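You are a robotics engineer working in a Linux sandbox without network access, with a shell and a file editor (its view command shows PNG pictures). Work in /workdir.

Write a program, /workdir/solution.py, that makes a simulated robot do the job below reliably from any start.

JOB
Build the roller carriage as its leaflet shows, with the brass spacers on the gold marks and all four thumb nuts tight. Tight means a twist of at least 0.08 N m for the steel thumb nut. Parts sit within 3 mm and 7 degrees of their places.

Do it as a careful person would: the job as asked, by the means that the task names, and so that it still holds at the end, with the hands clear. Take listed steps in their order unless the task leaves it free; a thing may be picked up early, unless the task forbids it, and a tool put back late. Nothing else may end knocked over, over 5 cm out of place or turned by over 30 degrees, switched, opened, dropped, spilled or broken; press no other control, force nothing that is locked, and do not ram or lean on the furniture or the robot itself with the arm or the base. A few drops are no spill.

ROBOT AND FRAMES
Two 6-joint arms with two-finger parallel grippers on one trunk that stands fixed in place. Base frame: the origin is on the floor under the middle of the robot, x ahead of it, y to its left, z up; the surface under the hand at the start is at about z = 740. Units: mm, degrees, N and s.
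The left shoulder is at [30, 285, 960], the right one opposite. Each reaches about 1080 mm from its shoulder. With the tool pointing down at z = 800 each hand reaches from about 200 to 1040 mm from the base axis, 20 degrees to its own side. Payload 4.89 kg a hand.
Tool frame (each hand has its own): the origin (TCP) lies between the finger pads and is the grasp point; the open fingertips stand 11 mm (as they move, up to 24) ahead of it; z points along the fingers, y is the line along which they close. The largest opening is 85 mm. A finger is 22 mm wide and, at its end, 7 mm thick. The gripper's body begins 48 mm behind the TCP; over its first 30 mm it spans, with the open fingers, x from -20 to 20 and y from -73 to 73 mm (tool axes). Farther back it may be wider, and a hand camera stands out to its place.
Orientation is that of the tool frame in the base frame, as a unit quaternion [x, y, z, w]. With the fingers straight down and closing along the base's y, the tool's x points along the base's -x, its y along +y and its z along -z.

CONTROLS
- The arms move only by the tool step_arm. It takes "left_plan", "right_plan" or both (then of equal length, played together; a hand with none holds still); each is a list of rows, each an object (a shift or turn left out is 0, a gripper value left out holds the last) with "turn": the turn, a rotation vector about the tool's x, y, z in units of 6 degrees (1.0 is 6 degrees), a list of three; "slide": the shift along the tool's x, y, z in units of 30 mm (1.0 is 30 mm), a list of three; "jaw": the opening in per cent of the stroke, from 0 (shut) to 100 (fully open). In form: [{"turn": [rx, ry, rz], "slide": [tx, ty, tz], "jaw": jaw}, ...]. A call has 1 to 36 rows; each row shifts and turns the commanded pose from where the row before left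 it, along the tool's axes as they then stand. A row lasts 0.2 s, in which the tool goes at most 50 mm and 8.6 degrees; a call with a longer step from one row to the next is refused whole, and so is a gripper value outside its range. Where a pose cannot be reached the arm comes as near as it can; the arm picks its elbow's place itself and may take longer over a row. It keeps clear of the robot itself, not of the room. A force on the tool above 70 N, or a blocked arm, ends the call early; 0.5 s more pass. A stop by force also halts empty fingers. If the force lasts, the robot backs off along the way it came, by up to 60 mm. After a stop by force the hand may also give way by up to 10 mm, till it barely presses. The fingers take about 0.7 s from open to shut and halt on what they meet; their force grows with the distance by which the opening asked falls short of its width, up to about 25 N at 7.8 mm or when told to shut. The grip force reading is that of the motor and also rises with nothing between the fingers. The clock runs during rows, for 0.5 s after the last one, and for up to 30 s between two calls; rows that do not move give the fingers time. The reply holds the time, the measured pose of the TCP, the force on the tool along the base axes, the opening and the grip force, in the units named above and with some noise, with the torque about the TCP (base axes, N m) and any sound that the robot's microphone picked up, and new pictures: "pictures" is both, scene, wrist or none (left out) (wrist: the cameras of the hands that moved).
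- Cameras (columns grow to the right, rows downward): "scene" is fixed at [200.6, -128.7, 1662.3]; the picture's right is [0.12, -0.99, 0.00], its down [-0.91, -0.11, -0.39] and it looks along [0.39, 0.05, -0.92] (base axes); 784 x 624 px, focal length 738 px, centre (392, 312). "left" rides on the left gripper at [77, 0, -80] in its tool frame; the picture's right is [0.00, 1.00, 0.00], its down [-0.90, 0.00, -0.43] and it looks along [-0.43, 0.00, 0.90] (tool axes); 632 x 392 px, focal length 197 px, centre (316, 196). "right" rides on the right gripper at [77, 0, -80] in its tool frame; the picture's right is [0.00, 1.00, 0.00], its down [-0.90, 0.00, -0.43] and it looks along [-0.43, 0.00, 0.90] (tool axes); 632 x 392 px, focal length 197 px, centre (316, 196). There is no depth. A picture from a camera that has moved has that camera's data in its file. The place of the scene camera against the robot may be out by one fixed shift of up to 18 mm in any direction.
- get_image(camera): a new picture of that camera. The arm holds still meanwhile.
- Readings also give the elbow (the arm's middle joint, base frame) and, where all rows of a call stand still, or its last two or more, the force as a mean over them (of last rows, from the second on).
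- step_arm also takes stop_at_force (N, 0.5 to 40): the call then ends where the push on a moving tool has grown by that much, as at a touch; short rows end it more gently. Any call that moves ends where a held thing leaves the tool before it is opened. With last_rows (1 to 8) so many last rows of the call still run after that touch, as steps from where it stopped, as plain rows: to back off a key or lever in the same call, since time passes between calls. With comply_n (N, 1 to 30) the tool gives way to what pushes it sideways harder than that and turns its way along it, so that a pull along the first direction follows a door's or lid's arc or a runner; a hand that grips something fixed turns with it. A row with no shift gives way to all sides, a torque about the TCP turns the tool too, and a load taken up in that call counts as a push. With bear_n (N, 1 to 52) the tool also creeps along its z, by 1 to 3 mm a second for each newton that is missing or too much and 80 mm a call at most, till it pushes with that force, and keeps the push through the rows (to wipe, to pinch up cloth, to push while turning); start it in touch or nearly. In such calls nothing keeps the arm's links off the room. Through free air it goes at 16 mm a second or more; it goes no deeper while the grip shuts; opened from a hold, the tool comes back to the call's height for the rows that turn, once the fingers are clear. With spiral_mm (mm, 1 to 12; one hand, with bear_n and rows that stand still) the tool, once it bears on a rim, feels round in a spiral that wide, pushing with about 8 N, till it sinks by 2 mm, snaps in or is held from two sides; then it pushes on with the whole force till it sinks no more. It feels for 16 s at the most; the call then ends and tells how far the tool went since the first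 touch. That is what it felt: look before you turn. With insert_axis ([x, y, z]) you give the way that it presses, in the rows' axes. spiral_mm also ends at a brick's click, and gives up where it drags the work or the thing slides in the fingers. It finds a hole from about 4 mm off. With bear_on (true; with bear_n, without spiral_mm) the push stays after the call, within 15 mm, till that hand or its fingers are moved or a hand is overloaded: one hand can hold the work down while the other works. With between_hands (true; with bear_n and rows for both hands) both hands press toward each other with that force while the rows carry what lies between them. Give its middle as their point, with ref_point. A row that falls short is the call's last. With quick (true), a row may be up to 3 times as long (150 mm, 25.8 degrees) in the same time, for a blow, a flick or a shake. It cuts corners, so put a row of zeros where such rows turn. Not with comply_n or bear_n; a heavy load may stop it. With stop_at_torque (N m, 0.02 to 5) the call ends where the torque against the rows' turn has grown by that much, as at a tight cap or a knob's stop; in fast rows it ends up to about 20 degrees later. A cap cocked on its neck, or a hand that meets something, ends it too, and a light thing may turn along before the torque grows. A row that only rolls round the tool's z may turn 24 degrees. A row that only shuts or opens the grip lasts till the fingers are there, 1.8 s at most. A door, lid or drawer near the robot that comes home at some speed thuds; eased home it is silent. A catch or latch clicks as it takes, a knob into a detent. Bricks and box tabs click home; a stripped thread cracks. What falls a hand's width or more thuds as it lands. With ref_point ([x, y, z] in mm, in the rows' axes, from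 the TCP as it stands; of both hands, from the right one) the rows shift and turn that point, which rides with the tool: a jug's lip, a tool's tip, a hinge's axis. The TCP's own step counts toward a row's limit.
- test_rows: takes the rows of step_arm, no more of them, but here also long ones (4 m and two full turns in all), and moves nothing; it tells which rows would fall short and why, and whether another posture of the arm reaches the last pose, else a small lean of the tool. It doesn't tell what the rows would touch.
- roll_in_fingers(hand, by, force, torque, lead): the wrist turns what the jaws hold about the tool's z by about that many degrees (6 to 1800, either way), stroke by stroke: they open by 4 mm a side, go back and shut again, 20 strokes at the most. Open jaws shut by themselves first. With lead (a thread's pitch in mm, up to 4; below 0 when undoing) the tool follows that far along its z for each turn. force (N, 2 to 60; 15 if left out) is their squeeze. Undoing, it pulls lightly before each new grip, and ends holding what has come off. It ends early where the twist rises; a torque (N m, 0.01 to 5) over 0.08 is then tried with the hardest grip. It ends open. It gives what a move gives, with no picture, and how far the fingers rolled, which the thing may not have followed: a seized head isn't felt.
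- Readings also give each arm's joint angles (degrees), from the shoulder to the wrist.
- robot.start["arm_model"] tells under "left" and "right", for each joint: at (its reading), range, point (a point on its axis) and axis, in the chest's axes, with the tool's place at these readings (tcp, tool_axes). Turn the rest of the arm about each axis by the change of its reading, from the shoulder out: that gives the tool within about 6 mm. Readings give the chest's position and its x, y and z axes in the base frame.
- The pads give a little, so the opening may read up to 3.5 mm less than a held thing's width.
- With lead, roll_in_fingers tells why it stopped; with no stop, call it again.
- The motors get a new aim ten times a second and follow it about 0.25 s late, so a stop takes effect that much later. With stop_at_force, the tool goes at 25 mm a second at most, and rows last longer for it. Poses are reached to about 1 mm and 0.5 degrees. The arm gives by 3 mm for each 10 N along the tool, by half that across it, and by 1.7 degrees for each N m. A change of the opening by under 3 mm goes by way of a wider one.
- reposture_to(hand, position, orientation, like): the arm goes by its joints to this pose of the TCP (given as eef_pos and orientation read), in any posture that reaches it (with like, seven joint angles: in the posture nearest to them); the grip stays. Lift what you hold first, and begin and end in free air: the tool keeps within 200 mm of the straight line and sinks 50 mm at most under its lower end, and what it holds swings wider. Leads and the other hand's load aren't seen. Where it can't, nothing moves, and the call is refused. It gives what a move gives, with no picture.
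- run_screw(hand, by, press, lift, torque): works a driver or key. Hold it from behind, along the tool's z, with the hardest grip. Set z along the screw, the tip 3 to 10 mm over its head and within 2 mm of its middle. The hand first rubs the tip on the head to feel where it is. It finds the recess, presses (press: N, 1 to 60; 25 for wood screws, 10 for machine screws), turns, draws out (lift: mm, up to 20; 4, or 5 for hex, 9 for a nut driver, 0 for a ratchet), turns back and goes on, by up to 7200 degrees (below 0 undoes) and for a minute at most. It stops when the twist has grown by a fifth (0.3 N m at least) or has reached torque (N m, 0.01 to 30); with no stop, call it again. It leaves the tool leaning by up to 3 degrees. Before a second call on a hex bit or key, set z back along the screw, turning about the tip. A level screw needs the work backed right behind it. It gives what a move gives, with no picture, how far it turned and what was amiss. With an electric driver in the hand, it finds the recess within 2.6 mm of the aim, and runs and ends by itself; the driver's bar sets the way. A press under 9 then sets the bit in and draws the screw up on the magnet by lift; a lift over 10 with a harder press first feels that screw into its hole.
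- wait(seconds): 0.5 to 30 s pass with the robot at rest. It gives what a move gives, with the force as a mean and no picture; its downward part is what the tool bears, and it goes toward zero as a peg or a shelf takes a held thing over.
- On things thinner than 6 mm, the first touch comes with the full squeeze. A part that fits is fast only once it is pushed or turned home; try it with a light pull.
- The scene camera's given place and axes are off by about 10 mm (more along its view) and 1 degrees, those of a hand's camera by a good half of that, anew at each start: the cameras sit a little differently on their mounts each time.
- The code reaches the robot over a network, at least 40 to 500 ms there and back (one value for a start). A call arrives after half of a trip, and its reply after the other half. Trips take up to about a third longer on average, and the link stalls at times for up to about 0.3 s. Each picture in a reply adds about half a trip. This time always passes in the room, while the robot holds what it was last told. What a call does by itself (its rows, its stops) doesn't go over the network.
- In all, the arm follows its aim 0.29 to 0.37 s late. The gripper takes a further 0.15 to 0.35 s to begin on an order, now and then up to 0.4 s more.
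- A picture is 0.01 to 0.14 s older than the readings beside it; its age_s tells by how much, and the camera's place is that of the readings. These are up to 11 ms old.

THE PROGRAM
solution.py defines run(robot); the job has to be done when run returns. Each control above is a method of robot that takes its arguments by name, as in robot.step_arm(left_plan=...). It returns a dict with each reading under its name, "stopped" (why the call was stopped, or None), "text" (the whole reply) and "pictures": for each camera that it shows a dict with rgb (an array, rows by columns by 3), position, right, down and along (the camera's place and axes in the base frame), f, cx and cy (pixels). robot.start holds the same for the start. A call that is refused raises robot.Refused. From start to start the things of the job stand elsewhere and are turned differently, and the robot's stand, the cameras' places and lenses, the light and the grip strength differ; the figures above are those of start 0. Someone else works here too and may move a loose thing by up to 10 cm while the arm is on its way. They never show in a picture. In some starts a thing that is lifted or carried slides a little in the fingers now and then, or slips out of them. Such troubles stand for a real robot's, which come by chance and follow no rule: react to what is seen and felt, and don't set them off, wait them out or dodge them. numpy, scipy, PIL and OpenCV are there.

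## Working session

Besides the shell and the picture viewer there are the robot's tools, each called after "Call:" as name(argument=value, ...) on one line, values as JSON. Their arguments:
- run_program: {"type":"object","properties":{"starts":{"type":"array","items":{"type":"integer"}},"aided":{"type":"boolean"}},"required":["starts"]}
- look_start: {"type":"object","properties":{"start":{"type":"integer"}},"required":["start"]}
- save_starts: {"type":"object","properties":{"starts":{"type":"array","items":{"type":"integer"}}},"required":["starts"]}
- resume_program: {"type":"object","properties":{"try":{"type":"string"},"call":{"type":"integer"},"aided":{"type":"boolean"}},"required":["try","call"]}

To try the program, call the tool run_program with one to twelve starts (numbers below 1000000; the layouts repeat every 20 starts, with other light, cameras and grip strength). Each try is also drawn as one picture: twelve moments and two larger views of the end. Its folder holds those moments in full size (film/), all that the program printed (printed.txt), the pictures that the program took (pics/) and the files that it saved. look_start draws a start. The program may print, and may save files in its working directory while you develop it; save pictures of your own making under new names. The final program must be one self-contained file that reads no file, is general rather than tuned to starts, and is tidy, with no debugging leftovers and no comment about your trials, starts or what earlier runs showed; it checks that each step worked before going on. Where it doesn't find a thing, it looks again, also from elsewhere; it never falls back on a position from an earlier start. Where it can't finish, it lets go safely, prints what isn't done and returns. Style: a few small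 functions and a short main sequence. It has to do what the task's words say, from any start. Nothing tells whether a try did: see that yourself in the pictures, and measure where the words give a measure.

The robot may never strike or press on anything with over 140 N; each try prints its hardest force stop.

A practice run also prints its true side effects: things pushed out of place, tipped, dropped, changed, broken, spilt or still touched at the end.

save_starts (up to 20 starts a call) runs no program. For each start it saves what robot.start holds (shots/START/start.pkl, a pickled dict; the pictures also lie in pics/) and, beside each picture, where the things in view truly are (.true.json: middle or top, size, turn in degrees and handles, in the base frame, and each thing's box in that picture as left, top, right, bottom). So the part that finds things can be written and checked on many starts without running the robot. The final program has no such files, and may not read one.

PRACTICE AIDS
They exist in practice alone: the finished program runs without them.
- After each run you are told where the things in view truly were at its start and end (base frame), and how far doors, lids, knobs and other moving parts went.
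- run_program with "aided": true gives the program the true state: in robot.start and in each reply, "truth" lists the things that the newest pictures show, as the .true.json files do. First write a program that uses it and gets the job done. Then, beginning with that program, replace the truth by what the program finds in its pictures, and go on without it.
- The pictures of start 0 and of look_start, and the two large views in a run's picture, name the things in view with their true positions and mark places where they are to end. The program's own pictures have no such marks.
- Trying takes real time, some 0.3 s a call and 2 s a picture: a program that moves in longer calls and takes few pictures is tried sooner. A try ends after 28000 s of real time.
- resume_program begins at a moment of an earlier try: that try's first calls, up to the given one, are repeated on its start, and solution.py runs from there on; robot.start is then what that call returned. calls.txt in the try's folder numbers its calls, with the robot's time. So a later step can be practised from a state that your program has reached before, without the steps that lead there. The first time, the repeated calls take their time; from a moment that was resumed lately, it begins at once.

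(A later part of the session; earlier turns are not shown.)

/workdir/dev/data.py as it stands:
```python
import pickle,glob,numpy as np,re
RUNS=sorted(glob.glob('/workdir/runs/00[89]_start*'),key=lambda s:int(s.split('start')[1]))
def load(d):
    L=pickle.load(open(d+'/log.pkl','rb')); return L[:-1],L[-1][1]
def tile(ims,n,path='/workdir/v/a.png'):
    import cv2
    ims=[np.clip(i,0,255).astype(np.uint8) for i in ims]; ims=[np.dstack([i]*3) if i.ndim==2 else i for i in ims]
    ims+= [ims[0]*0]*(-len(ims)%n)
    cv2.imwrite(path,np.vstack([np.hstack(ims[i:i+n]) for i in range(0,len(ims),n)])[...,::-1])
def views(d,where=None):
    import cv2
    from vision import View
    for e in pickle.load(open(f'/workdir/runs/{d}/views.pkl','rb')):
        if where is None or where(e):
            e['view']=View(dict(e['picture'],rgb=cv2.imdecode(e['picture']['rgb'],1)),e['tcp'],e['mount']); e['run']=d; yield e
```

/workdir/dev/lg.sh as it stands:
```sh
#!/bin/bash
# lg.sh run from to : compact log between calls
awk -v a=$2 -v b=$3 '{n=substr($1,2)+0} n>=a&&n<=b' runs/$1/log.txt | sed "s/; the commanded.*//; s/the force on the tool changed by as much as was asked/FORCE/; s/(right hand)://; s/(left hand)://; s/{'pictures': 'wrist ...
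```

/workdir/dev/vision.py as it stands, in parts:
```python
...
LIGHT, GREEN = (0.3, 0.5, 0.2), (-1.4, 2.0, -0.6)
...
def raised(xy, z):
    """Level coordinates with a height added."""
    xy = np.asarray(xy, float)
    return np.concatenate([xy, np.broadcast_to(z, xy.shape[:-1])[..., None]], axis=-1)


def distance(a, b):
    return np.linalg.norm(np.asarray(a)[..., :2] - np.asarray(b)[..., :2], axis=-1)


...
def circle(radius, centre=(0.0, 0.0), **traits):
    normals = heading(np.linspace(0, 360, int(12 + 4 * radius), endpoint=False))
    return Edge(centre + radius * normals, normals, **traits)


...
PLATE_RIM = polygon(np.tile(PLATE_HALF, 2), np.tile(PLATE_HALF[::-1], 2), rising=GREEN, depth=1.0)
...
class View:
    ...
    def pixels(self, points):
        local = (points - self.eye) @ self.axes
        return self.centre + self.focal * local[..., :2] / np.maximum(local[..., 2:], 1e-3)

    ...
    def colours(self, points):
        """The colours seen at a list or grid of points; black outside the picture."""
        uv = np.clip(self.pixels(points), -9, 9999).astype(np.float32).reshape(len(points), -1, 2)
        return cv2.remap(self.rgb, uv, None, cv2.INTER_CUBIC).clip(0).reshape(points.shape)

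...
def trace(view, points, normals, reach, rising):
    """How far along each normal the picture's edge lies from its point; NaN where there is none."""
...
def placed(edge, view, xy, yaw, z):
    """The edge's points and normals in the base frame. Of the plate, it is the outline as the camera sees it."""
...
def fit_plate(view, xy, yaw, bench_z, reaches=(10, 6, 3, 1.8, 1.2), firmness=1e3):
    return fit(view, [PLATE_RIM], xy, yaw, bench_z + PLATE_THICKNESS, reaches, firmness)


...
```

```bash
cd /workdir && ls runs | tail -8 && nproc && dev/lg.sh 012_start8 447 560 210
```

```text
009_start5
009_start9
010_start6
010_start8
011_start6
011_start9
012_start11
012_start8
2
[447 912s rt1765] . r 2r at [613.38 140.37 811.1 30.74 0.25 -0.05] F [-0.8, 0, 0.9] Mz 0.03 w 28.4 g 0.0 j7 4.8 
[447 912s rt1765] > mount [ thumb nut@[34. 40.]]
[447 912s rt1765] > locate [ thumb nut [561.59 147.4 ]]
[447 912s rt1765] < locate <thumb nut [546.8 293.65] yaw -0.0 sup 0.74 gr [-0.06 0.21]> 
[447 912s rt1765] > pick [ <thumb nut [546.8 293.65] yaw -0.0 sup 0.74 gr [-0.06 0.21]>]
[448 914s rt1766] . r jaw36 at [613.38 140.37 811.2 30.74 0.25 -0.05] F [-0.1, 0.1, -0.1] Mz 0.02 w 35.0 g 0.1 j7 4.8 
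[449 915s rt1767] . r 4r at [544.81 293.29 811.2 60.16 -0.21 0.14] F [0, -0.4, -0.2] Mz -0.01 w 35.0 g 0.0 j7 -13.3 
[450 916s rt1768] . r 1r PIC at [544.82 293.36 811.3 60.1 -0.06 0.1 ] F [0.3, -0.4, 0.5] Mz 0.04 w 35.0 g 0.1 j7 -13.2 
[450 916s rt1768] T [('nut', [547, 293, 747], -127, 0)]
[450 916s rt1770] < look_at [ <thumb nut [546.96 293.55] yaw -0.0 sup 0.94 gr [-0.01 0.27]>] 
[450 916s rt1770] < grip_yaw 60.00 
[451 918s rt1771] . r 1r at [546.02 293.46 811.1 60.1 -0.06 0.1 ] F [0.3, 0.2, -0.5] Mz 0.0 w 35.0 g 0.0 j7 -13.3 
[452 920s rt1772] . r 4r at [545.52 292.46 769.2 60.1 -0.06 0.1 ] F [-0.3, -0.1, 0] Mz 0.0 w 35.0 g 0.2 j7 -13.3 
[453 921s rt1774] . r 1r PIC at [545.52 292.46 769.4 60.1 -0.06 0.1 ] F [-0.7, -0.3, -0.1] Mz -0.01 w 35.0 g 0.0 j7 -13.3 
[453 921s rt1774] T [('nut', [547, 293, 747], -127, 0)]
[453 921s rt1775] < look_at [ <thumb nut [547.19 293.45] yaw -0.0 sup 0.93 gr [0.08 0.26]>] 
[454 924s rt1776] . r 3r at [545.92 293.16 761.5 60.1 -0.06 0.1 ] F [1, 0.2, -0.5] Mz -0.01 w 35.0 g 0.0 j7 -13.3 
[455 926s rt1778] . r 8r {force': 5.0} at [546.12 291.96 741.4 60.1 -0.06 0.1 ] F [0.3, -0.2, -0.4] Mz -0.02 w 35.0 g 0.1 j7 -13.3 
[456 928s rt1780] . r jaw0 at [546.12 291.96 741.3 60.57 -0.06 0.1 ] F [0.4, 0.3, -1.2] Mz 0.0 w 19.4 g 43.7 j7 -13.8 
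[457 930s rt1782] . r 4r at [546.02 293.46 813.7 60.57 -0.06 0.1 ] F [-0.8, 0, -0.2] Mz -0.03 w 0.0 g 31.5 j7 -13.8 row 4 the held thing left the tool
[457 930s rt1782] T [('nut', [526, 269, 747], 53, 180)]
[457 930s rt1782] ! pick Trouble('stopped in row 4 the held thing left the tool
[457 930s rt1782] > locate [ thumb nut [546.02 293.46 813.7 60.57 -0.06 0.1 ]]
[458 931s rt1783] . r 2r at [545.72 293.36 875.4 60.57 -0.06 0.1 ] F [-0.4, -0.4, -0.1] Mz 0.01 w 0.0 g 32.1 j7 -13.8 
[459 932s rt1784] . r 2r at [559.77 280.05 876.33 54.66 7.95 -0.15] F [-0.5, -0.4, -0.8] Mz -0.02 w 0.0 g 31.4 j7 -9.5 
[460 933s rt1786] . r 1r PIC at [559.87 279.55 875.93 54.66 7.95 -0.15] F [0.6, -0.5, 0.4] Mz 0.01 w 0.0 g 31.0 j7 -9.5 
[460 933s rt1786] T [('nut', [526, 269, 747], 53, 180)]
[460 933s rt1790] < locate <thumb nut [525.09 267.79] yaw 0.0 sup 0.76 gr [-0.07 0.08]> 
[460 933s rt1790] > pick [ <thumb nut [525.09 267.79] yaw 0.0 sup 0.76 gr [-0.07 0.08]>]
[461 939s rt1794] . r jaw36 at [559.87 279.55 875.93 54.66 7.95 -0.15] F [0.2, 0, -0.1] Mz -0.02 w 35.7 g 0.0 j7 -9.5 
[462 940s rt1795] . r 2r at [525.22 266.76 874.9 60. -0.06 0.1 ] F [-0.4, -0.9, -0.5] Mz 0.02 w 35.7 g 0.0 j7 -13.4 
[463 941s rt1796] . r 2r at [524.61 267.29 811.2 60. -0.21 0.14] F [0, 0.1, -0.2] Mz -0.02 w 35.7 g 0.1 j7 -13.3 
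[464 942s rt1798] . r 1r PIC at [524.91 267.19 811. 60. -0.21 0.14] F [-0.1, -0.3, 1] Mz 0.03 w 35.7 g 0.0 j7 -13.3 
[464 942s rt1798] T [('nut', [526, 269, 747], 53, 180)]
[464 942s rt1799] < look_at [ <thumb nut [524.9 267.11] yaw -0.0 sup 0.68 gr [0.05 0.05]>] 
[464 942s rt1799] < grip_yaw 60.00 
[465 944s rt1801] . r 1r at [524.81 267.19 810.9 60. -0.21 0.14] F [-0.2, 0.6, 0] Mz 0.05 w 35.7 g 0.0 j7 -13.3 
[466 946s rt1802] . r 4r at [525.41 266.89 769.2 60. -0.21 0.14] F [0.2, -1, -0.3] Mz 0.0 w 35.7 g 0.0 j7 -13.4 
[467 947s rt1803] . r 1r PIC at [525.41 266.89 769.4 60. -0.21 0.14] F [-0.2, 0, 0.2] Mz 0.02 w 35.7 g 0.1 j7 -13.4 
[467 947s rt1803] T [('nut', [526, 269, 747], 53, 180)]
[467 947s rt1804] < look_at [ <thumb nut [524.2 266.74] yaw -0.0 sup 0.72 gr [-0.09 -0.02]>] 
[468 949s rt1806] . r 3r at [524.91 266.39 761. 60. -0.21 0.14] F [0.5, 0, 0.3] Mz -0.01 w 35.7 g 0.0 j7 -13.4 
[469 952s rt1808] . r 8r {force': 5.0} at [524.11 265.79 741.3 60. -0.21 0.14] F [0.7, 0.1, -0.8] Mz 0.02 w 35.7 g 0.1 j7 -13.4 
[470 953s rt1809] . r jaw0 at [524.01 265.89 741.3 60. -0.21 0.14] F [-0.2, -0.2, 0.6] Mz 0.03 w 19.4 g 43.9 j7 -13.4 
[471 955s rt1811] . r 4r at [524.41 266.19 812.9 60. -0.21 0.14] F [0.1, 0.2, 0.7] Mz 0.03 w 19.4 g 44.0 j7 -13.4 
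[471 955s rt1811] T [('nut', [526, 269, 819], 53, 180)]
[471 955s rt1811] < pick right 
[471 955s rt1811] > line_up [ right thumb nut@[34. 40.]]
[472 956s rt1813] . r 3r at [559.96 199.38 813.6 41.94 -0.11 -0.04] F [0.5, -0.7, -0.6] Mz 0.0 w 19.4 g 43.7 j7 -0.6 
[472 956s rt1813] T [('space', [560, 200, 756], -108, 0), ('rolle', [560, 200, 768], 27, 0), ('nut', [562, 202, 819], 35, 180)]
[473 957s rt1815] . r 1r PIC at [559.93 199.32 813.4 41.94 -0.25 0.02] F [-0.9, 0.4, -0.4] Mz 0.01 w 19.4 g 43.4 j7 -0.6 
[473 957s rt1815] T [('space', [560, 200, 756], -108, 0), ('rolle', [560, 200, 768], 27, 0), ('nut', [562, 202, 819], 35, 180)]
[473 957s rt1815] < check_plate < [561.3 147.6] yaw 42.0 sup 0.50 gr [0.]>
[473 957s rt1815] < held_part < [563.22 202.46] yaw 0.0 sup 0.49 gr [ 0.75 -0.38]> 
[474 959s rt1817] . r 5r at [556.16 196.98 809.6 41.94 -0.11 -0.04] F [-0.6, 0.6, -0.1] Mz 0.0 w 19.4 g 43.8 j7 -0.5 
[474 959s rt1817] T [('space', [560, 200, 756], -108, 0), ('rolle', [560, 200, 768], 27, 0), ('nut', [559, 199, 815], 35, 180)]
[475 960s rt1818] . r 1r PIC at [556.13 196.82 809.5 41.94 -0.25 0.02] F [-0.2, -0.2, -0.6] Mz -0.02 w 19.4 g 43.9 j7 -0.5 
[475 960s rt1818] T [('space', [560, 200, 756], -108, 0), ('rolle', [560, 200, 768], 27, 0), ('nut', [559, 199, 815], 35, 180)]
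[475 960s rt1818] < check_plate < [561.03 147.51] yaw 42.1 sup 0.44 gr [0.]>
[475 960s rt1819] < held_part < [559.41 199.97] yaw -0.0 sup 0.55 gr [ 0.75 -0.39]> 
[476 961s rt1820] . r 1r at [556.13 196.82 809.5 41.94 -0.25 0.02] F [0.7, 0, 0.1] Mz 0.02 w 19.4 g 43.6 j7 -0.5 
[476 961s rt1820] T [('space', [560, 200, 756], -108, 0), ('rolle', [560, 200, 768], 27, 0), ('nut', [559, 199, 815], 35, 180)]
[476 961s rt1820] > slide_on [right thumb nut@[34. 40.]]
[477 965s rt1837] . r 16r {force': 5.0} at [557.1 197.5 787.9 41.94 -0. -0. ] F [2.6, 1.6, 0.9] Mz 0.03 w 19.4 g 43.7 j7 -0.5 
[477 965s rt1837] T [('space', [560, 200, 756], -108, 0), ('rolle', [560, 200, 768], 27, 0), ('nut', [560, 200, 794], 35, 180)]
[477 965s rt1837] ! slide_on Trouble('the thumb nut finds no seat')
[478 966s rt1845] . r 3r at [556.43 196.62 811.6 41.94 -0.25 0.02] F [-1.2, 1.1, -0.4] Mz -0.01 w 19.4 g 43.2 j7 -0.5 
[478 966s rt1845] T [('space', [560, 200, 756], -108, 0), ('rolle', [560, 200, 768], 27, 0), ('nut', [559, 199, 818], 35, 180)]
[479 967s rt1847] . r 1r at [556.43 196.72 813.5 41.94 -0.25 0.02] F [-0.3, -0.8, -0.3] Mz -0.01 w 19.4 g 44.1 j7 -0.5 
[479 967s rt1847] T [('space', [560, 200, 756], -108, 0), ('rolle', [560, 200, 768], 27, 0), ('nut', [559, 199, 820], 35, 180)]
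[480 969s rt1848] . r 3r at [524.51 266.71 813.5 60.1 0.14 0.21] F [-0.4, 0, -0.7] Mz -0.01 w 19.4 g 44.0 j7 -13.4 
[480 969s rt1848] T [('nut', [526, 270, 820], 53, 180)]
[481 974s rt1855] . r 25r {force': 5.0} at [524.48 266.93 741.1 60.1 -0.16 0.04] F [-0.4, 0.8, -0.3] Mz 0.02 w 19.4 g 43.8 j7 -13.4 
[481 974s rt1855] T [('nut', [526, 270, 747], 53, 180)]
[482 976s rt1856] . r jaw35 at [524.48 266.93 741.1 60.1 -0.16 0.04] F [-0.2, -0.1, 0.3] Mz 0.02 w 35.6 g 0.0 j7 -13.4 
[483 978s rt1857] . r 4r at [524.08 266.93 810.7 60.1 -0.16 0.04] F [0.2, 0.4, 0.4] Mz 0.02 w 35.6 g 0.0 j7 -13.4 
[483 978s rt1857] > locate [ thumb nut [557.1 197.5 787.9 41.94 -0. -0. ]]
[484 979s rt1858] . r 2r at [523.68 267.83 874.5 60.1 -0.16 0.04] F [0.1, -0.9, 0.6] Mz 0.04 w 35.6 g 0.1 j7 -13.3 
[485 980s rt1859] . r 2r at [559.76 240.54 875.04 52.86 8.05 -0.22] F [0.2, -0.6, 0.8] Mz 0.0 w 35.6 g 0.1 j7 -9.6 
[486 981s rt1861] . r 1r PIC at [559.84 240.58 875.05 52.86 8.26 -0.12] F [0, 1.1, 0.3] Mz 0.02 w 35.6 g 0.1 j7 -9.6 
[487 986s rt1868] . r 4r at [481.51 119.55 874.64 52.19 8.15 -0.22] F [0.6, -0.9, -1] Mz -0.02 w 35.6 g 0.2 j7 -12.2 
[488 988s rt1870] . r 1r PIC at [481.45 119.56 874.63 52.34 7.9 -0.21] F [-0.1, 0.3, 0.5] Mz 0.03 w 35.6 g 0.1 j7 -12.1 
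[489 994s rt1878] . r 6r at [679.39 280.23 874.49 48.7 18.08 0.23] F [-0.4, 0.3, -0.7] Mz -0.01 w 35.6 g 0.1 j7 -8.7 
[490 995s rt1880] . r 1r PIC at [679.49 280.54 874.81 48.68 18.28 0.06] F [-0.3, -1, 0.2] Mz 0.01 w 35.6 g 0.0 j7 -8.7 
[491 1001s rt1888] . r 5r at [720. 82.14 876.13 37.3 7.91 -0.12] F [0.5, 1.1, -0.2] Mz 0.03 w 35.6 g 0.0 j7 -9.7 
[492 1002s rt1889] . r 1r PIC at [720.47 81.98 875.92 37.3 7.76 -0.04] F [0.1, 0.4, -0.2] Mz -0.04 w 35.6 g 0.0 j7 -9.7 
[493 1008s rt1897] . r 7r at [439.23 -0.76 875.14 47.69 8.07 0.18] F [-0.1, -0.3, -0.2] Mz 0.01 w 35.6 g 0.1 j7 -14.3 
[494 1009s rt1899] . r 1r PIC at [439.54 -0.4 875.43 47.69 7.86 0.09] F [-0.1, -0.6, -0.4] Mz -0.01 w 35.6 g 0.0 j7 -14.3 
[495 1016s rt1907] . r 5r at [ 440.84 0.5 1076.03 47.69 7.86 0.09] F [0, 0, -0.8] Mz -0.01 w 35.6 g 0.0 j7 -14.3 
[496 1019s rt1910] . r 10r at [ 339.4 -419.7 1076.5 0.11 -0. -0. ] F [0.1, -0.4, 0.1] Mz 0.02 w 35.6 g 0.0 j7 -28.7 
[497 1021s rt1911] . l 5r at [ 559.11 439.41 1073.92 2.08 7.68 0.25] F [0.3, -0.4, 0.3] Mz 0.0 w 42.0 g 0.0 j7 -16.9 
[498 1022s rt1913] . l 5r at [560.86 438.67 873.22 2.21 7.79 0.38] F [-0.9, 0.4, 0] Mz 0.0 w 42.0 g 0.0 j7 -16.8 
[499 1023s rt1914] . l 1r PIC at [560.81 438.62 872.83 2.2 7.91 0.27] F [-0.5, 0.3, 0.4] Mz 0.02 w 42.0 g 0.1 j7 -16.8 
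[499 1023s rt1918] < locate <thumb nut [524.79 272.39] yaw 0.0 sup 0.70 gr [ 0.1 -0.15]> 
[499 1023s rt1918] > pick [ <thumb nut [524.79 272.39] yaw 0.0 sup 0.70 gr [ 0.1 -0.15]>]
[500 1029s rt1922] . l 5r at [ 559. 437.82 1074.84 2.2 8.14 0.27] F [0, -0.1, 0.1] Mz -0.01 w 42.0 g 0.1 j7 -16.7 
[501 1031s rt1923] . l 5r at [ 340.39 418.45 1074.6 -0.11 0.46 0.11] F [-0.9, 0.2, 0.3] Mz -0.03 w 42.0 g 0.1 j7 -28.7 
[502 1032s rt1924] . r jaw36 at [ 339.7 -420.05 1076.6 0.11 -0. 0.11] F [0.7, -0.3, -0.6] Mz 0.03 w 35.6 g 0.0 j7 -28.6 
[503 1036s rt1926] . r 16r at [ 523.54 273.12 1074.6 60. 0.1 0.06] F [0.4, -0.2, 0.2] Mz 0.01 w 35.6 g 0.1 j7 -13.0 
[504 1038s rt1928] . r 6r at [525.62 273.56 813.2 59.9 -0.06 0.1 ] F [0.1, -0.2, -0.2] Mz 0.01 w 35.6 g 0.1 j7 -13.0 
[505 1039s rt1929] . r 1r PIC at [525.74 273.62 812.9 59.9 0.1 0.06] F [0.1, 0.3, 0.4] Mz -0.03 w 35.6 g 0.1 j7 -13.0 
[505 1039s rt1930] < look_at [ <thumb nut [525. 268.59] yaw -0.0 sup 0.68 gr [0.08 0.04]>] 
[505 1039s rt1930] < grip_yaw 60.00 
[506 1042s rt1932] . r 1r at [525.64 269.52 813.1 59.9 0.1 0.06] F [-0.5, 0.2, 0.2] Mz -0.02 w 35.6 g 0.1 j7 -13.2 
[507 1043s rt1933] . r 4r at [524.84 269.02 769.6 59.9 0.1 0.06] F [0.6, -0.2, 0.1] Mz 0.01 w 35.6 g 0.1 j7 -13.2 
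[508 1044s rt1935] . r 1r PIC at [524.94 269.02 769.7 59.9 0.1 0.06] F [-0.6, -0.2, -0.8] Mz -0.01 w 35.6 g 0.1 j7 -13.2 
[508 1044s rt1936] < look_at [ <thumb nut [524.51 267.64] yaw -0.0 sup 0.73 gr [-0.14 0.03]>] 
[509 1047s rt1937] . r 3r at [524.14 268.22 761.4 59.9 0.1 0.06] F [-0.6, 0.9, -0.1] Mz 0.0 w 35.6 g 0.0 j7 -13.2 
[510 1049s rt1939] . r 8r {force': 5.0} at [524.34 268.42 741.5 59.9 0.1 0.06] F [-0.2, 0.2, 0.4] Mz 0.0 w 35.6 g 0.0 j7 -13.2 
[511 1051s rt1940] . r jaw0 at [524.24 268.42 741.7 59.9 0.1 0.06] F [0.3, -0.2, 0.6] Mz -0.01 w 19.5 g 43.8 j7 -13.2 
[512 1052s rt1942] . r 4r at [524.84 268.02 813.6 59.9 0.1 0.06] F [0.1, -0.3, 0.1] Mz -0.04 w 18.3 g 1.2 j7 -13.2 
[512 1052s rt1942] T [('nut', [565, 293, 757], 44, 166)]
[512 1052s rt1942] < pick right 
[512 1052s rt1942] > line_up [ right thumb nut@[34. 40.]]
[513 1054s rt1943] . r 3r at [535.31 246.3 813.9 54.67 0.15 0.21] F [0.1, -0.7, 0.4] Mz 0.04 w 0.1 g 35.1 j7 -9.5 row 3 the held thing left the tool
[513 1054s rt1943] T [('nut', [581, 303, 747], 42, 180)]
[513 1054s rt1943] ! line_up Trouble('stopped in row 3 the held thing left the tool
[513 1054s rt1943] > locate [ thumb nut [535.31 246.3 813.9 54.67 0.15 0.21]]
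[514 1055s rt1943] . r 2r at [534.51 247.7 874.7 54.67 0.15 0.21] F [-0.6, -0.4, 0.2] Mz 0.01 w 0.1 g 35.2 j7 -9.5 
[515 1056s rt1944] . r 2r at [519.64 242.29 874.52 55.18 7.8 -0.07] F [0.3, -0.5, 0.1] Mz -0.01 w 0.1 g 34.9 j7 -9.9 
[516 1057s rt1946] . r 1r PIC at [519.44 241.99 875.12 55.18 7.8 -0.07] F [0, 1, 0.3] Mz -0.03 w 0.1 g 35.1 j7 -9.9 
[516 1057s rt1946] T [('nut', [581, 303, 747], 42, 180)]
[517 1062s rt1954] . r 2r at [599.87 281.02 873.82 52.35 7.85 -0.1 ] F [0.1, -0.9, 0.2] Mz -0.01 w 0.1 g 35.7 j7 -8.9 
[518 1063s rt1955] . r 1r PIC at [600.15 280.96 873.84 52.36 8.05 -0. ] F [0.6, -0.2, 0] Mz -0.03 w 0.1 g 35.5 j7 -8.9 
[518 1063s rt1955] T [('nut', [581, 303, 747], 42, 180)]
[519 1069s rt1963] . r 5r at [479.1 122.28 875.34 52.36 8.16 0.05] F [0, 0, 0.5] Mz -0.02 w 0.1 g 35.9 j7 -11.8 
[520 1070s rt1964] . r 1r PIC at [479.05 121.96 875.44 52.36 8.05 -0. ] F [0, 0.7, 0.3] Mz -0.01 w 0.1 g 35.5 j7 -11.8 
[520 1070s rt1964] T [('nut', [581, 303, 747], 42, 180)]
[521 1076s rt1973] . r 5r at [ 480.05 122.16 1075.64 52.36 8.05 -0. ] F [-1, -0.1, 0.2] Mz 0.02 w 0.1 g 35.3 j7 -11.9 
[522 1079s rt1976] . r 13r at [ 339.55 -418.25 1075.9 0. -0.11 -0.11] F [0.3, -0.3, -0.2] Mz 0.0 w 0.1 g 35.5 j7 -28.4 
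[523 1082s rt1978] . l 7r at [ 640.09 358.48 1075.23 -6.2 7.93 0.15] F [-0.5, 0, -0.9] Mz -0.03 w 42.0 g 0.0 j7 -14.3 
[524 1083s rt1980] . l 5r at [641.03 357.43 874.64 -6.19 8.05 0.25] F [-0.1, 0.9, 0.1] Mz -0.02 w 42.0 g 0.0 j7 -14.1 
[525 1084s rt1981] . l 1r PIC at [640.93 357.38 874.54 -6.2 8.05 0.14] F [1.1, -0.3, 0.8] Mz -0.01 w 42.0 g 0.1 j7 -14.2 
[525 1084s rt1981] T [('nut', [581, 303, 747], 42, 180)]
[525 1084s rt1985] < locate <thumb nut [580.21 304.37] yaw 0.0 sup 0.84 gr [-0.22 -0.18]> 
[525 1084s rt1985] > pick [ <thumb nut [580.21 304.37] yaw 0.0 sup 0.84 gr [-0.22 -0.18]>]
[526 1090s rt1989] . l jaw36 at [640.93 357.38 874.54 -6.2 8.05 0.14] F [-0.7, -0.6, -0.9] Mz 0.02 w 36.0 g 0.0 j7 -14.2 
[527 1091s rt1990] . l 2r at [580.95 302.34 874.5 -10.1 0.33 -0.14] F [0, 0.5, -0.1] Mz 0.03 w 36.0 g 0.2 j7 -11.9 
[528 1093s rt1991] . l 2r at [580.94 302. 810.5 -10.1 0.13 0.22] F [-0.1, 0.3, -0.8] Mz -0.02 w 36.0 g 0.0 j7 -12.0 
[529 1094s rt1993] . l 1r PIC at [581.04 302.2 810.2 -10.1 0.13 0.22] F [0.2, 0.3, 0.1] Mz 0.0 w 36.0 g 0.0 j7 -12.0 
[529 1094s rt1993] T [('nut', [581, 303, 747], 42, 180)]
[529 1094s rt1994] < look_at [ <thumb nut [578.97 303.53] yaw 0.0 sup 0.74 gr [-0.14 -0.08]>] 
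[529 1094s rt1994] < grip_yaw -10.00 
[530 1096s rt1995] . l 1r at [579.59 301. 810.3 -10.1 0.25 0.21] F [-0.6, 0.4, 0.8] Mz 0.02 w 36.0 g 0.1 j7 -11.9 
[531 1097s rt1997] . l 4r at [579.74 301.3 768.9 -10.1 0.13 0.22] F [0.2, 0.1, 0.2] Mz 0.01 w 36.0 g 0.0 j7 -11.9 
[532 1098s rt1998] . l 1r PIC at [579.74 301.4 768.9 -10.1 0.13 0.22] F [-0.6, 0.4, -0.4] Mz 0.0 w 36.0 g 0.0 j7 -11.9 
[532 1098s rt1998] T [('nut', [581, 303, 747], 42, 180)]
[532 1098s rt1999] < look_at [ <thumb nut [578.18 303.61] yaw 0.0 sup 0.73 gr [ 0.05 -0.11]>] 
[533 1100s rt2001] . l 3r at [579.04 300.9 760.2 -10.1 0.13 0.22] F [-0.1, 1.2, -0.2] Mz 0.02 w 36.0 g 0.0 j7 -11.8 
[534 1103s rt2003] . l 8r {force': 5.0} at [579.79 301. 740.7 -10.1 0.25 0.21] F [1.7, 0.8, -0.3] Mz 0.02 w 36.0 g 0.0 j7 -11.8 
[535 1104s rt2004] . l jaw0 at [579.69 300.9 740.7 -10.1 0.25 0.21] F [0.3, 0.1, -0.4] Mz -0.01 w 19.6 g 43.7 j7 -11.8 
[536 1106s rt2006] . l 4r at [579.19 300.9 811.9 -10.1 0.25 0.21] F [0, 0, -0.5] Mz -0.03 w 19.6 g 43.9 j7 -11.8 
[536 1106s rt2006] T [('nut', [580, 301, 818], 41, 180)]
[536 1106s rt2006] < pick left 
[536 1106s rt2006] > line_up [ left thumb nut@[34. 40.]]
[537 1108s rt2008] . l 7r at [560.12 196.96 812.3 41.69 -0.04 0.11] F [-0.3, -0.7, -0.3] Mz -0.01 w 19.6 g 43.5 j7 51.5 
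[537 1108s rt2008] T [('space', [560, 200, 756], -108, 0), ('rolle', [560, 200, 768], 27, 0), ('nut', [561, 198, 819], 92, 180)]
[538 1109s rt2010] . l 1r PIC at [560.12 196.96 812.2 42.09 -0.04 0.11] F [0.6, -0.2, 0] Mz 0.0 w 19.6 g 43.8 j7 51.9 
[538 1109s rt2010] T [('space', [560, 200, 756], -108, 0), ('rolle', [560, 200, 768], 27, 0), ('nut', [561, 198, 819], 93, 180)]
[538 1109s rt2010] < check_plate < [561.29 147.48] yaw 42.3 sup 0.50 gr [-0.]>
[538 1109s rt2010] < held_part < [559.09 196.45] yaw 132.1 sup 0.43 gr [-0.02 -0.5 ]> 
[539 1111s rt2011] . l 3r at [561.88 198.33 808.1 42.2 0.02 0.26] F [-0.5, 0.5, 0.9] Mz -0.02 w 19.6 g 43.8 j7 51.8 
[539 1111s rt2011] T [('space', [560, 200, 756], -108, 0), ('rolle', [560, 200, 768], 27, 0), ('nut', [563, 199, 815], 93, 180)]
[539 1111s rt2011] > slide_on [left thumb nut@[34. 40.]]
[540 1113s rt2018] . l 16r {force': 5.0} at [561.32 197.96 801.2 42.2 -0.04 0.11] F [0.1, 0.5, 0.8] Mz -0.04 w 19.6 g 44.1 j7 51.9 row 9 FORCE
[540 1113s rt2018] T [('space', [560, 200, 756], -108, 0), ('rolle', [560, 200, 768], 27, 0), ('nut', [562, 199, 808], 93, 180)]
[541 1114s rt2022] . l 3r at [560.62 198.56 802.6 42.2 -0.04 0.11] F [0, -0.7, 0.1] Mz -0.02 w 19.6 g 43.7 j7 51.8 
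[541 1114s rt2022] T [('space', [560, 200, 756], -108, 0), ('rolle', [560, 200, 768], 27, 0), ('nut', [561, 199, 809], 93, 180)]
[542 1116s rt2026] . l 12r {force': 5.0} at [561.02 197.96 801. 42.2 -0.04 0.11] F [-0.4, 0.7, 0.2] Mz -0.03 w 19.6 g 43.9 j7 51.9 row 4 FORCE
[542 1116s rt2026] T [('space', [560, 200, 756], -108, 0), ('rolle', [560, 200, 768], 27, 0), ('nut', [562, 199, 808], 93, 180)]
[543 1117s rt2031] . l 3r at [560.92 198.06 802.1 42.2 -0.04 0.11] F [0, 0.5, -1.3] Mz 0.03 w 19.6 g 43.9 j7 51.9 
[543 1117s rt2031] T [('space', [560, 200, 756], -108, 0), ('rolle', [560, 200, 768], 27, 0), ('nut', [562, 199, 808], 93, 180)]
[544 1118s rt2036] . l 12r {force': 5.0} at [561.12 198.06 801.2 42.2 -0.04 0.11] F [0.8, -0.2, 0.8] Mz 0.03 w 19.6 g 43.1 j7 51.9 row 3 FORCE
[544 1118s rt2036] T [('space', [560, 200, 756], -108, 0), ('rolle', [560, 200, 768], 27, 0), ('nut', [562, 199, 808], 93, 180)]
[545 1120s rt2041] . l 3r at [560.82 198.26 802.6 42.2 -0.04 0.11] F [-0.1, 0, -1.4] Mz 0.02 w 19.6 g 43.6 j7 51.9 
[545 1120s rt2041] T [('space', [560, 200, 756], -108, 0), ('rolle', [560, 200, 768], 27, 0), ('nut', [562, 199, 809], 93, 180)]
[546 1121s rt2047] . l 12r {force': 5.0} at [561.02 198.06 801. 42.2 -0.04 0.11] F [0.1, 0.2, 0.9] Mz 0.0 w 19.6 g 43.2 j7 51.9 row 5 FORCE
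[546 1121s rt2047] T [('space', [560, 200, 756], -108, 0), ('rolle', [560, 200, 768], 27, 0), ('nut', [562, 199, 808], 93, 180)]
[547 1126s rt2079] . l 1r {'bear_n': 6, 'spiral_mm': 3} at [559.65 199.09 783.5 42.2 -0.28 -0.23] F [0.8, -0.3, 0.9] Mz -0.02 w 19.6 g 43.4 j7 51.8 row 1 it sank and bears again, or is held from two sides
[547 1126s rt2079] T [('space', [560, 200, 756], -108, 0), ('rolle', [560, 200, 768], 27, 0), ('nut', [560, 200, 790], 93, 180)]
[548 1128s rt2087] . l jaw30 at [559.55 198.99 783.5 42.2 -0.28 -0.23] F [-0.1, 0.9, 0] Mz -0.01 w 29.7 g 0.0 j7 51.8 
[548 1128s rt2087] T [('space', [560, 200, 756], -108, 0), ('rolle', [560, 200, 768], 27, 0), ('nut', [560, 200, 790], 93, 180)]
[549 1129s rt2088] . l 3r at [559.59 199.01 811.4 42.2 -0.17 -0.19] F [-0.3, 0.7, 0.3] Mz 0.04 w 29.7 g 0.0 j7 51.8 
[549 1129s rt2088] > tighten [ thumb nut@[34. 40.]]
[550 1131s rt2090] . l 6r at [ 558.51 199.47 1076. 42.2 -0.21 -0.08] F [1.2, -0.1, 0] Mz 0.01 w 29.7 g 0.1 j7 51.8 
[551 1133s rt2092] . l 7r at [ 341.44 419.06 1075.2 -0.11 0.34 0.34] F [-0.7, 0.3, 0.3] Mz 0.03 w 29.7 g 0.2 j7 -28.8 
[552 1135s rt2093] . r jaw29 at [ 339.7 -418.75 1076.1 -0. -0.23 0.11] F [0, -0.4, -0.5] Mz 0.0 w 28.8 g 0.0 j7 -28.2 
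[553 1139s rt2096] . r 15r at [ 557.15 201.79 1074.2 42.31 -0.28 -0.23] F [-0.2, 0.1, 0.6] Mz -0.02 w 28.8 g 0.1 j7 -0.8 
[554 1141s rt2098] . r 6r at [557.15 201.19 810.9 42.31 -0.28 -0.23] F [-0.2, 0.3, -0.4] Mz -0.01 w 28.8 g 0.0 j7 -0.8 
[555 1142s rt2099] . r 1r PIC at [557.05 201.09 810.8 42.31 -0.28 -0.23] F [-0.8, -0.3, -0.3] Mz 0.0 w 28.8 g 0.0 j7 -0.8 
[555 1142s rt2099] T [('space', [560, 200, 756], -108, 0), ('rolle', [560, 200, 768], 27, 0), ('nut', [560, 200, 790], 93, 180)]
[555 1142s rt2099] < check_plate < [561.05 147.6 ] yaw 42.1 sup 0.38 gr [0.]>
[556 1143s rt2100] . r 3r at [557.15 201.09 805.8 42.31 -0.28 -0.23] F [0.5, 0, -0.2] Mz 0.01 w 28.8 g 0.1 j7 -0.7 
[557 1145s rt2102] . r 7r {force': 5.0} at [556.85 201.39 786. 42.31 -0.28 -0.23] F [-0.3, 0.2, 0.2] Mz -0.01 w 28.8 g 0.1 j7 -0.7 
[558 1146s rt2102] . r jaw29 at [556.85 201.39 786.1 42.31 -0.28 -0.23] F [0.9, -0.3, -0.2] Mz 0.01 w 28.8 g 0.1 j7 -0.7 
[559 1149s rt2104] . r 7r at [556.96 201.44 785.6 201.32 0.13 -0.09] F [0, -0.4, -0.9] Mz 0.0 w 28.8 g 0.1 j7 -159.6 
[560 1150s rt2109] . r jaw16 at [557.58 200.05 785.6 201.32 0.18 -0.32] F [1.8, -2.7, 0.5] Mz 0.01 w 19.1 g 12.7 j7 -159.7 
```

```bash
cd /workdir && for r in 010_start6 010_start8 011_start6 011_start9 012_start8 012_start11; do echo == $r; grep -h " ! " runs/$r/log.txt | cut -c1-130 | sed 's/  */ /g' | awk '{k=$1; if(k!=p) print; p=k}'; done; dev/lg.sh 012_start11 86 112 200
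```

```text
== 010_start6
[160 262s rt305] ! held_part Trouble('the guide roller has slipped')
[206 369s rt458] ! held_part Trouble('the guide roller has slipped')
== 010_start8
[141 271s rt321] ! held_part Trouble('the brass spacer has slipped')
[206 404s rt475] ! held_part Trouble('the guide roller has slipped')
[226 441s rt517] ! held_part Trouble('the guide roller has slipped')
[248 483s rt565] ! held_part Trouble('the guide roller has slipped')
[294 578s rt676] ! line_up Trouble('stopped in row 1 (left hand): the held thing left the tool; the commanded pose is now the me
[312 617s rt720] ! held_part Trouble('the guide roller has slipped')
[467 916s rt1178] ! check_plate Trouble('the plate has been moved')
== 011_start6
== 011_start9
== 012_start8
[457 930s rt1782] ! pick Trouble('stopped in row 4 (right hand): the held thing left the tool; the commanded pose is now the mea
[477 965s rt1837] ! slide_on Trouble('the thumb nut finds no seat')
[513 1054s rt1943] ! line_up Trouble('stopped in row 3 (right hand): the held thing left the tool; the commanded pose is now the
[619 1318s rt3070] ! tighten Trouble("the thumb nut doesn't get tight")
== 012_start11
[93 192s rt229] ! held_part Trouble('the brass spacer has slipped')
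[249 516s rt620] ! line_up Trouble('stopped in row 7 (right hand): the held thing left the tool; the commanded pose is now the m
[273 556s rt669] ! check_plate Trouble('the plate has been moved')
[302 609s rt732] ! check_plate Trouble('the plate has been moved')
[331 664s rt798] ! check_plate Trouble('the plate has been moved')
[360 717s rt860] ! check_plate Trouble('the plate has been moved')
[465 918s rt1343] ! check_plate Trouble('the plate has been moved')
[86 180s rt215] . r 4r at [628.1 -97.9 769.4 4.59 -0. -0. ] F [-0.1, 0.6, 0.9] Mz -0.01 w 33.2 g 0.1 j7 13.1 
[87 181s rt217] . r 1r PIC at [628.1 -97.9 769.6 4.59 -0. -0. ] F [1, 0.5, 0.1] Mz 0.0 w 33.2 g 0.0 j7 13.1 
[87 181s rt217] T [('space', [628, -98, 746], 31, 0)]
[87 181s rt218] < look_at [ <brass spacer [628.3 -97.87] yaw 32.1 sup 0.89 gr [-0.33 0.01]>] 
[88 183s rt219] . r 3r at [628.1 -98.1 760.9 2.18 -0. -0. ] F [-0.1, 0.2, 0] Mz -0.05 w 33.2 g 0.0 j7 15.5 
[89 186s rt221] . r 8r {force': 5.0} at [629.1 -97.5 741.4 2.18 -0. -0. ] F [0, -0.8, -0.2] Mz 0.0 w 33.2 g 0.1 j7 15.5 
[90 187s rt222] . r jaw0 at [629.1 -97.4 741.5 2.18 -0. -0. ] F [0, 0.2, -0.3] Mz 0.0 w 17.2 g 20.9 j7 15.5 
[91 189s rt224] . r 4r at [628.55 -98.2 812.8 2.18 -0.11 -0. ] F [0.5, -0.2, -0.1] Mz 0.0 w 17.2 g 20.6 j7 15.5 
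[91 189s rt224] T [('space', [628, -98, 817], 32, 0)]
[91 189s rt224] < pick right 
[91 189s rt224] > line_up [ right brass spacer@[ 34. -40.]]
[92 191s rt227] . r 7r at [655.8 -37.7 813.3 -45.43 -0. -0. ] F [0.2, 0.3, 0.7] Mz 0.02 w 0.0 g 16.1 j7 67.3 
[92 191s rt227] T [('space', [668, -102, 746], 98, 180)]
[93 192s rt229] . r 1r PIC at [655.92 -37.86 813.3 -45.39 -0.04 -0.11] F [-0.3, -0.9, 0.2] Mz 0.02 w 0.0 g 16.2 j7 67.1 row 1 the held thing left the tool
[93 192s rt229] T [('space', [668, -102, 746], 98, 180)]
[93 192s rt229] < check_plate < [661.09 14.77] yaw 314.4 sup 0.78 gr [-0.01]>
[93 192s rt229] ! held_part Trouble('the brass spacer has slipped')
[93 192s rt229] ! line_up Trouble('the brass spacer has slipped')
[93 192s rt229] > is_seated [ brass spacer@[ 34. -40.]]
[94 193s rt230] . r jaw27 at [655.9 -37.9 813.3 -45.39 -0. -0. ] F [0.3, 1.1, -0.1] Mz 0.01 w 27.0 g 0.0 j7 67.1 
[95 194s rt230] . r 1r at [656.6 -36.8 811.3 -45.39 -0. -0. ] F [0, 0.6, 0.5] Mz -0.01 w 27.0 g 0.2 j7 67.2 
[96 199s rt234] . r 20r {force': 5.0} at [656.2 -37.4 753.9 -45.39 -0. -0. ] F [0, -0.1, -0.1] Mz 0.04 w 27.0 g 0.1 j7 67.2 
[97 200s rt237] . r jaw0 at [656.2 -37.4 754. -45.39 -0. -0. ] F [-0.5, 0.4, 0.2] Mz 0.0 w 8.1 g 20.6 j7 67.2 
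[98 202s rt239] . r jaw27 at [656.9 -37.9 754. -45.39 -0. -0. ] F [0.1, -0.1, 0.1] Mz -0.04 w 26.8 g 0.0 j7 67.1 
[99 203s rt240] . r 3r at [656.72 -37.16 812.6 -45.39 -0.04 -0.11] F [-0.6, -1.2, 0.6] Mz 0.03 w 26.8 g 0.0 j7 67.2 
[99 203s rt240] < is_seated False 
[99 203s rt240] > locate [ brass spacer [655.92 -37.86 813.3 -45.39 -0.04 -0.11]]
[100 204s rt241] . r 2r at [656.42 -37.66 876.7 -45.39 -0.04 -0.11] F [0.5, 0.7, -0.1] Mz -0.02 w 26.8 g 0.1 j7 67.2 
[101 207s rt243] . r 11r at [640.17 -79.93 877.13 30.33 7.96 0.02] F [0.1, 0.4, -0.1] Mz 0.04 w 26.8 g 0.1 j7 -12.0 
[102 208s rt245] . r 1r PIC at [640.07 -80.03 877.13 30.33 7.96 0.02] F [0.1, 0.7, -0.6] Mz 0.02 w 26.8 g 0.1 j7 -11.9 
[102 208s rt245] T [('space', [668, -102, 746], 98, 180)]
[102 208s rt249] < locate <brass spacer [ 668.17 -102.11] yaw 38.0 sup 0.86 gr [-0.5 0.09]> 
[102 208s rt249] > pick [ <brass spacer [ 668.17 -102.11] yaw 38.0 sup 0.86 gr [-0.5 0.09]>]
[103 214s rt252] . r jaw33 at [640.07 -80.03 877.13 30.22 7.96 0.01] F [0.2, -0.2, -0.5] Mz 0.01 w 32.8 g 0.0 j7 -11.9 
[104 215s rt254] . r 4r at [ 668.81 -102.64 876.8 7.8 -0.02 0.34] F [0.9, 0.5, 0.4] Mz 0.02 w 32.8 g 0.0 j7 8.6 
[105 216s rt255] . r 2r at [ 669.21 -101.94 812.6 7.91 -0.02 0.34] F [0.8, 0.1, 0.2] Mz -0.02 w 32.8 g 0.1 j7 8.5 
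[106 217s rt256] . r 1r PIC at [ 669.11 -102.04 812.6 7.91 -0.02 0.34] F [0.3, 0.8, 0.1] Mz 0.01 w 32.8 g 0.0 j7 8.5 
[106 217s rt256] T [('space', [668, -102, 746], 98, 180)]
[106 217s rt258] < look_at [ <brass spacer [ 667.99 -101.97] yaw 39.8 sup 0.83 gr [-0.38 0.1 ]>] 
[106 217s rt258] < grip_yaw 69.75 
[107 221s rt260] . r 9r at [ 668.46 -101.73 812.8 69.89 -0.09 -0.07] F [0.8, 0.3, -0.6] Mz -0.03 w 32.8 g 0.0 j7 -53.6 
[108 223s rt261] . r 4r at [ 668.46 -101.83 771. 69.8 -0.09 -0.07] F [-0.5, -0.1, -0.3] Mz -0.02 w 32.8 g 0.0 j7 -53.5 
[109 224s rt262] . r 1r PIC at [ 668.49 -101.87 771.1 69.8 -0.16 0.03] F [-0.1, 0.1, -0.4] Mz 0.02 w 32.8 g 0.0 j7 -53.5 
[109 224s rt262] T [('space', [668, -102, 746], 98, 180)]
[109 224s rt264] < look_at [ <brass spacer [ 668.06 -101.99] yaw 39.0 sup 0.82 gr [-0.3 0.07]>] 
[110 227s rt265] . r 3r at [ 668.76 -102.03 763.2 68.91 -0.09 -0.06] F [-0.3, 0.3, 0.3] Mz 0.01 w 32.8 g 0.2 j7 -52.5 
[111 229s rt268] . r 8r {force': 5.0} at [ 667.56 -102.13 743.3 68.91 -0.09 -0.06] F [-0.4, 0.7, 0] Mz 0.06 w 32.8 g 0.1 j7 -52.6 
[112 230s rt269] . r jaw0 at [ 667.56 -102.13 743.2 68.91 -0.09 -0.06] F [1.2, -0.1, 0.5] Mz -0.01 w 16.7 g 21.1 j7 -52.5 grep: runs/011_start6/log.txt: No such file or directory
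grep: runs/011_start9/log.txt: No such file or directory
```

```bash
cd /workdir && cat > dev/t10.py <<'E'
from data import *; from vision import *
ims=[]
for e in views('012_start8',lambda e:e['call'] in (450,453,464,467,529,532,473,538)):
    v=e['view']; n=[t for t in e['truth'] if 'nut' in t['name']]; n=min(n,key=lambda t:distance(t['centre'],e['at']))
    u=v.pixels(np.array(n['centre'],float)).round().astype(int)
    c=cv2.getRectSubPix(v.rgb,(80,80),tuple(map(float,u))); ims.append(cv2.resize(c,(320,320),interpolation=cv2.INTER_CUBIC)); print(e['call'],n)
tile(ims,4)
E
python3 dev/t10.py
```

```text
450 {'name': 'steel thumb nut', 'centre': [547.0, 293.0, 747.0], 'size': [20.0, 20.0, 14.0], 'yaw': -127.0, 'tilt': 0, 'foot_top_z': [740.0, 754.0]}
453 {'name': 'steel thumb nut', 'centre': [547.0, 293.0, 747.0], 'size': [20.0, 20.0, 14.0], 'yaw': -127.0, 'tilt': 0, 'foot_top_z': [740.0, 754.0]}
464 {'name': 'steel thumb nut', 'centre': [526.0, 269.0, 747.0], 'size': [20.0, 20.0, 14.0], 'yaw': 53.0, 'tilt': 180, 'foot_top_z': [740.0, 754.0]}
467 {'name': 'steel thumb nut', 'centre': [526.0, 269.0, 747.0], 'size': [20.0, 20.0, 14.0], 'yaw': 53.0, 'tilt': 180, 'foot_top_z': [740.0, 754.0]}
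473 {'name': 'steel thumb nut', 'centre': [562.0, 202.0, 819.0], 'size': [20.0, 20.0, 14.0], 'yaw': 35.0, 'tilt': 180, 'foot_top_z': [812.0, 826.0]}
529 {'name': 'steel thumb nut', 'centre': [581.0, 303.0, 747.0], 'size': [20.0, 20.0, 14.0], 'yaw': 42.0, 'tilt': 180, 'foot_top_z': [740.0, 754.0]}
532 {'name': 'steel thumb nut', 'centre': [581.0, 303.0, 747.0], 'size': [20.0, 20.0, 14.0], 'yaw': 42.0, 'tilt': 180, 'foot_top_z': [740.0, 754.0]}
538 {'name': 'steel thumb nut', 'centre': [561.0, 198.0, 819.0], 'size': [20.0, 20.0, 14.0], 'yaw': 93.0, 'tilt': 180, 'foot_top_z': [812.0, 826.0]}
```

View /workdir/v/a.png

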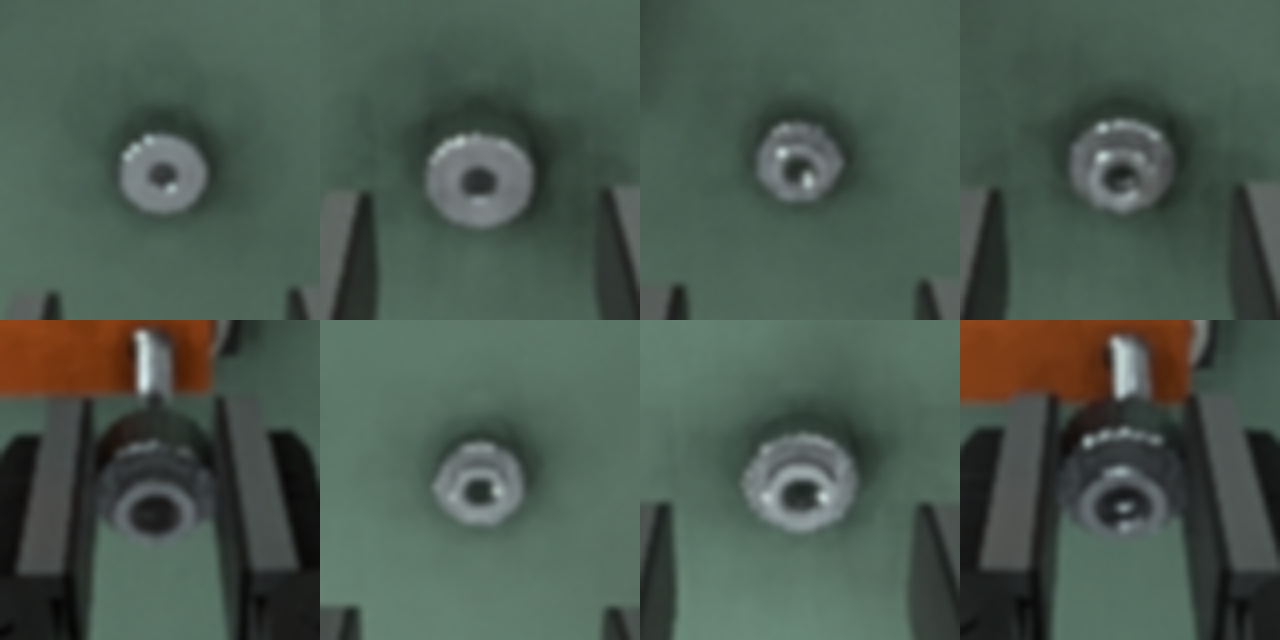

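```bash
cd /workdir && cat > dev/t11.py <<'E'
from data import *; from vision import *
ims=[]
for e in views('012_start11',lambda e:e['call'] in (273,465)):
    v=e['view']; s=fit_plate(v,*e['plate'],e['bench_z']); print(e['call'],s,e['plate'],e['at'])
    im=cv2.resize(v.rgb,None,fx=2,fy=2,interpolation=cv2.INTER_CUBIC)
    p,n=placed(PLATE_RIM,v,*e['plate'],e['bench_z']+10); g=trace(v,p,n,1.8,GREEN)
    for q,gg in zip(v.pixels(p),g): cv2.circle(im,tuple((q*2+.5).round().astype(int)),2,(255,0,0) if np.isnan(gg) else (0,255,0),-1)
    print(v.colours(p-raised(n*2.5,0.))[::8].round())
    ims.append(im[:,130:1130])
tile(ims,2)
E
python3 dev/t11.py | tr '\n' ' ' | sed 's/  */ /g'; echo; dev/lg.sh 012_start11 247 250 230;  dev/lg.sh 010_start8 291 295 230
```

```text
273 Sighting(xy=array([659.84017126, 14.18099652]), yaw=np.float64(313.04916003955276), support=np.float64(0.42647058823529405), growth=array([-0.00106219]), kind=None) (array([661.44836426, 14.84662354]), np.float64(314.3792002755509)) [ 7.15500144e+02 1.58479995e+01 9.15400048e+02 -3.43773302e-01 -3.43771239e-04 -1.14590490e-01] [[ 60. 71. 61.] [ 56. 66. 61.] [ 49. 57. 56.] [ 84. 42. 15.] [ 62. 37. 19.] [ 67. 32. 10.] [ 57. 55. 47.] [ 31. 38. 37.] [ 95. 79. 70.] [ 23. 28. 29.] [ 37. 41. 42.] [ 36. 40. 43.] [ 30. 35. 39.] [ 37. 43. 45.] [165. 145. 129.] [ 45. 51. 55.] [ 45. 50. 53.] [164. 170. 159.]] 465 Sighting(xy=array([659.12614726, 13.53081514]), yaw=np.float64(313.4014803350619), support=np.float64(0.45588235294117646), growth=array([-0.00094764]), kind=None) (array([659.11099764, 13.60559559]), np.float64(313.32546676139356)) [7.16448000e+02 1.47001440e+01 9.14500048e+02 3.43773990e-01 1.14590490e-01 3.43771927e-04] [[ 50. 47. 43.] [ 51. 45. 40.] [ 56. 49. 46.] [ 50. 37. 31.] [203. 214. 210.] [ 99. 66.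 50.] [ 25. 27. 28.] [ 24. 28. 28.] [ 90. 58. 42.] [ 21. 25. 26.] [ 33. 39. 40.] [ 31. 35. 36.] [ 28. 34. 36.] [ 37. 44. 45.] [146. 149. 141.] [ 43. 50. 54.] [ 44. 49. 51.] [166. 168. 157.]] 
[247 513s rt617] . r jaw0 at [ 802.36 -181.13 740.1 35.75 0.07 0.14] F [0.3, 0.3, 2.6] Mz 0.01 w 22.2 g 20.7 j7 -27.7 
[248 514s rt619] . r 4r at [ 801.26 -181.03 812.7 35.75 0.07 0.14] F [-0.4, 0.4, -1.4] Mz 0.0 w 22.2 g 20.9 j7 -27.7 
[248 514s rt619] T [('space', [654, -38, 756], -17, 180), ('bar', [811, -174, 817], -54, 0)]
[248 514s rt619] < pick right 
[248 514s rt619] > line_up [ right bridge bar@[34. -0.]]
[249 516s rt620] . r 7r at [699.52 -38.64 811.9 41.33 -0.04 0.11] F [-0.2, 0.5, -0.1] Mz 0.0 w 0.0 g 15.6 j7 -20.9 row 7 the held thing left the tool
[249 516s rt620] T [('space', [654, -38, 756], -17, 180)]
[249 516s rt620] ! line_up Trouble('stopped in row 7 the held thing left the tool
[249 516s rt620] > locate [ bridge bar [699.52 -38.64 811.9 41.33 -0.04 0.11]]
[250 517s rt621] . r 2r at [699.68 -40.47 876.1 41.33 0.03 0.25] F [0.1, -0.1, 0.3] Mz -0.03 w 0.0 g 16.6 j7 -20.9 
[291 574s rt672] . l 8r {force': 5} at [826.43 128.7 741.9 -20.04 0.15 0.21] F [-0.7, -0.7, -0.6] Mz 0.03 w 48.0 g 0.2 j7 -8.6 
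[292 576s rt674] . l jaw0 at [826.33 128.7 742. -20.04 0.15 0.21] F [-0.8, -0.5, 0.3] Mz -0.01 w 31.9 g 43.6 j7 -8.6 
[293 578s rt675] . l 4r at [826.63 129.1 813.4 -20.04 0.15 0.21] F [0.3, 0.1, 0] Mz -0.02 w 0.1 g 31.7 j7 -8.7 
[293 578s rt675] < pick left 
[293 578s rt675] > line_up [ left guide roller@[34. 40.]]
[294 578s rt676] . l 15r at [826.53 129.3 813.3 -19.92 0.15 0.21] F [-1.2, 0.5, 0.5] Mz 0.02 w 0.1 g 31.9 j7 -8.6 row 1 the held thing left the tool
[294 578s rt676] ! line_up Trouble('stopped in row 1 the held thing left the tool
[294 578s rt676] > is_seated [ guide roller@[34. 40.]]
[295 582s rt680] . l 15r at [562.1 198.4 812.5 91.13 -0. -0. ] F [0.1, 0.7, 0.2] Mz -0.02 w 0.1 g 32.0 j7 100.8 
```

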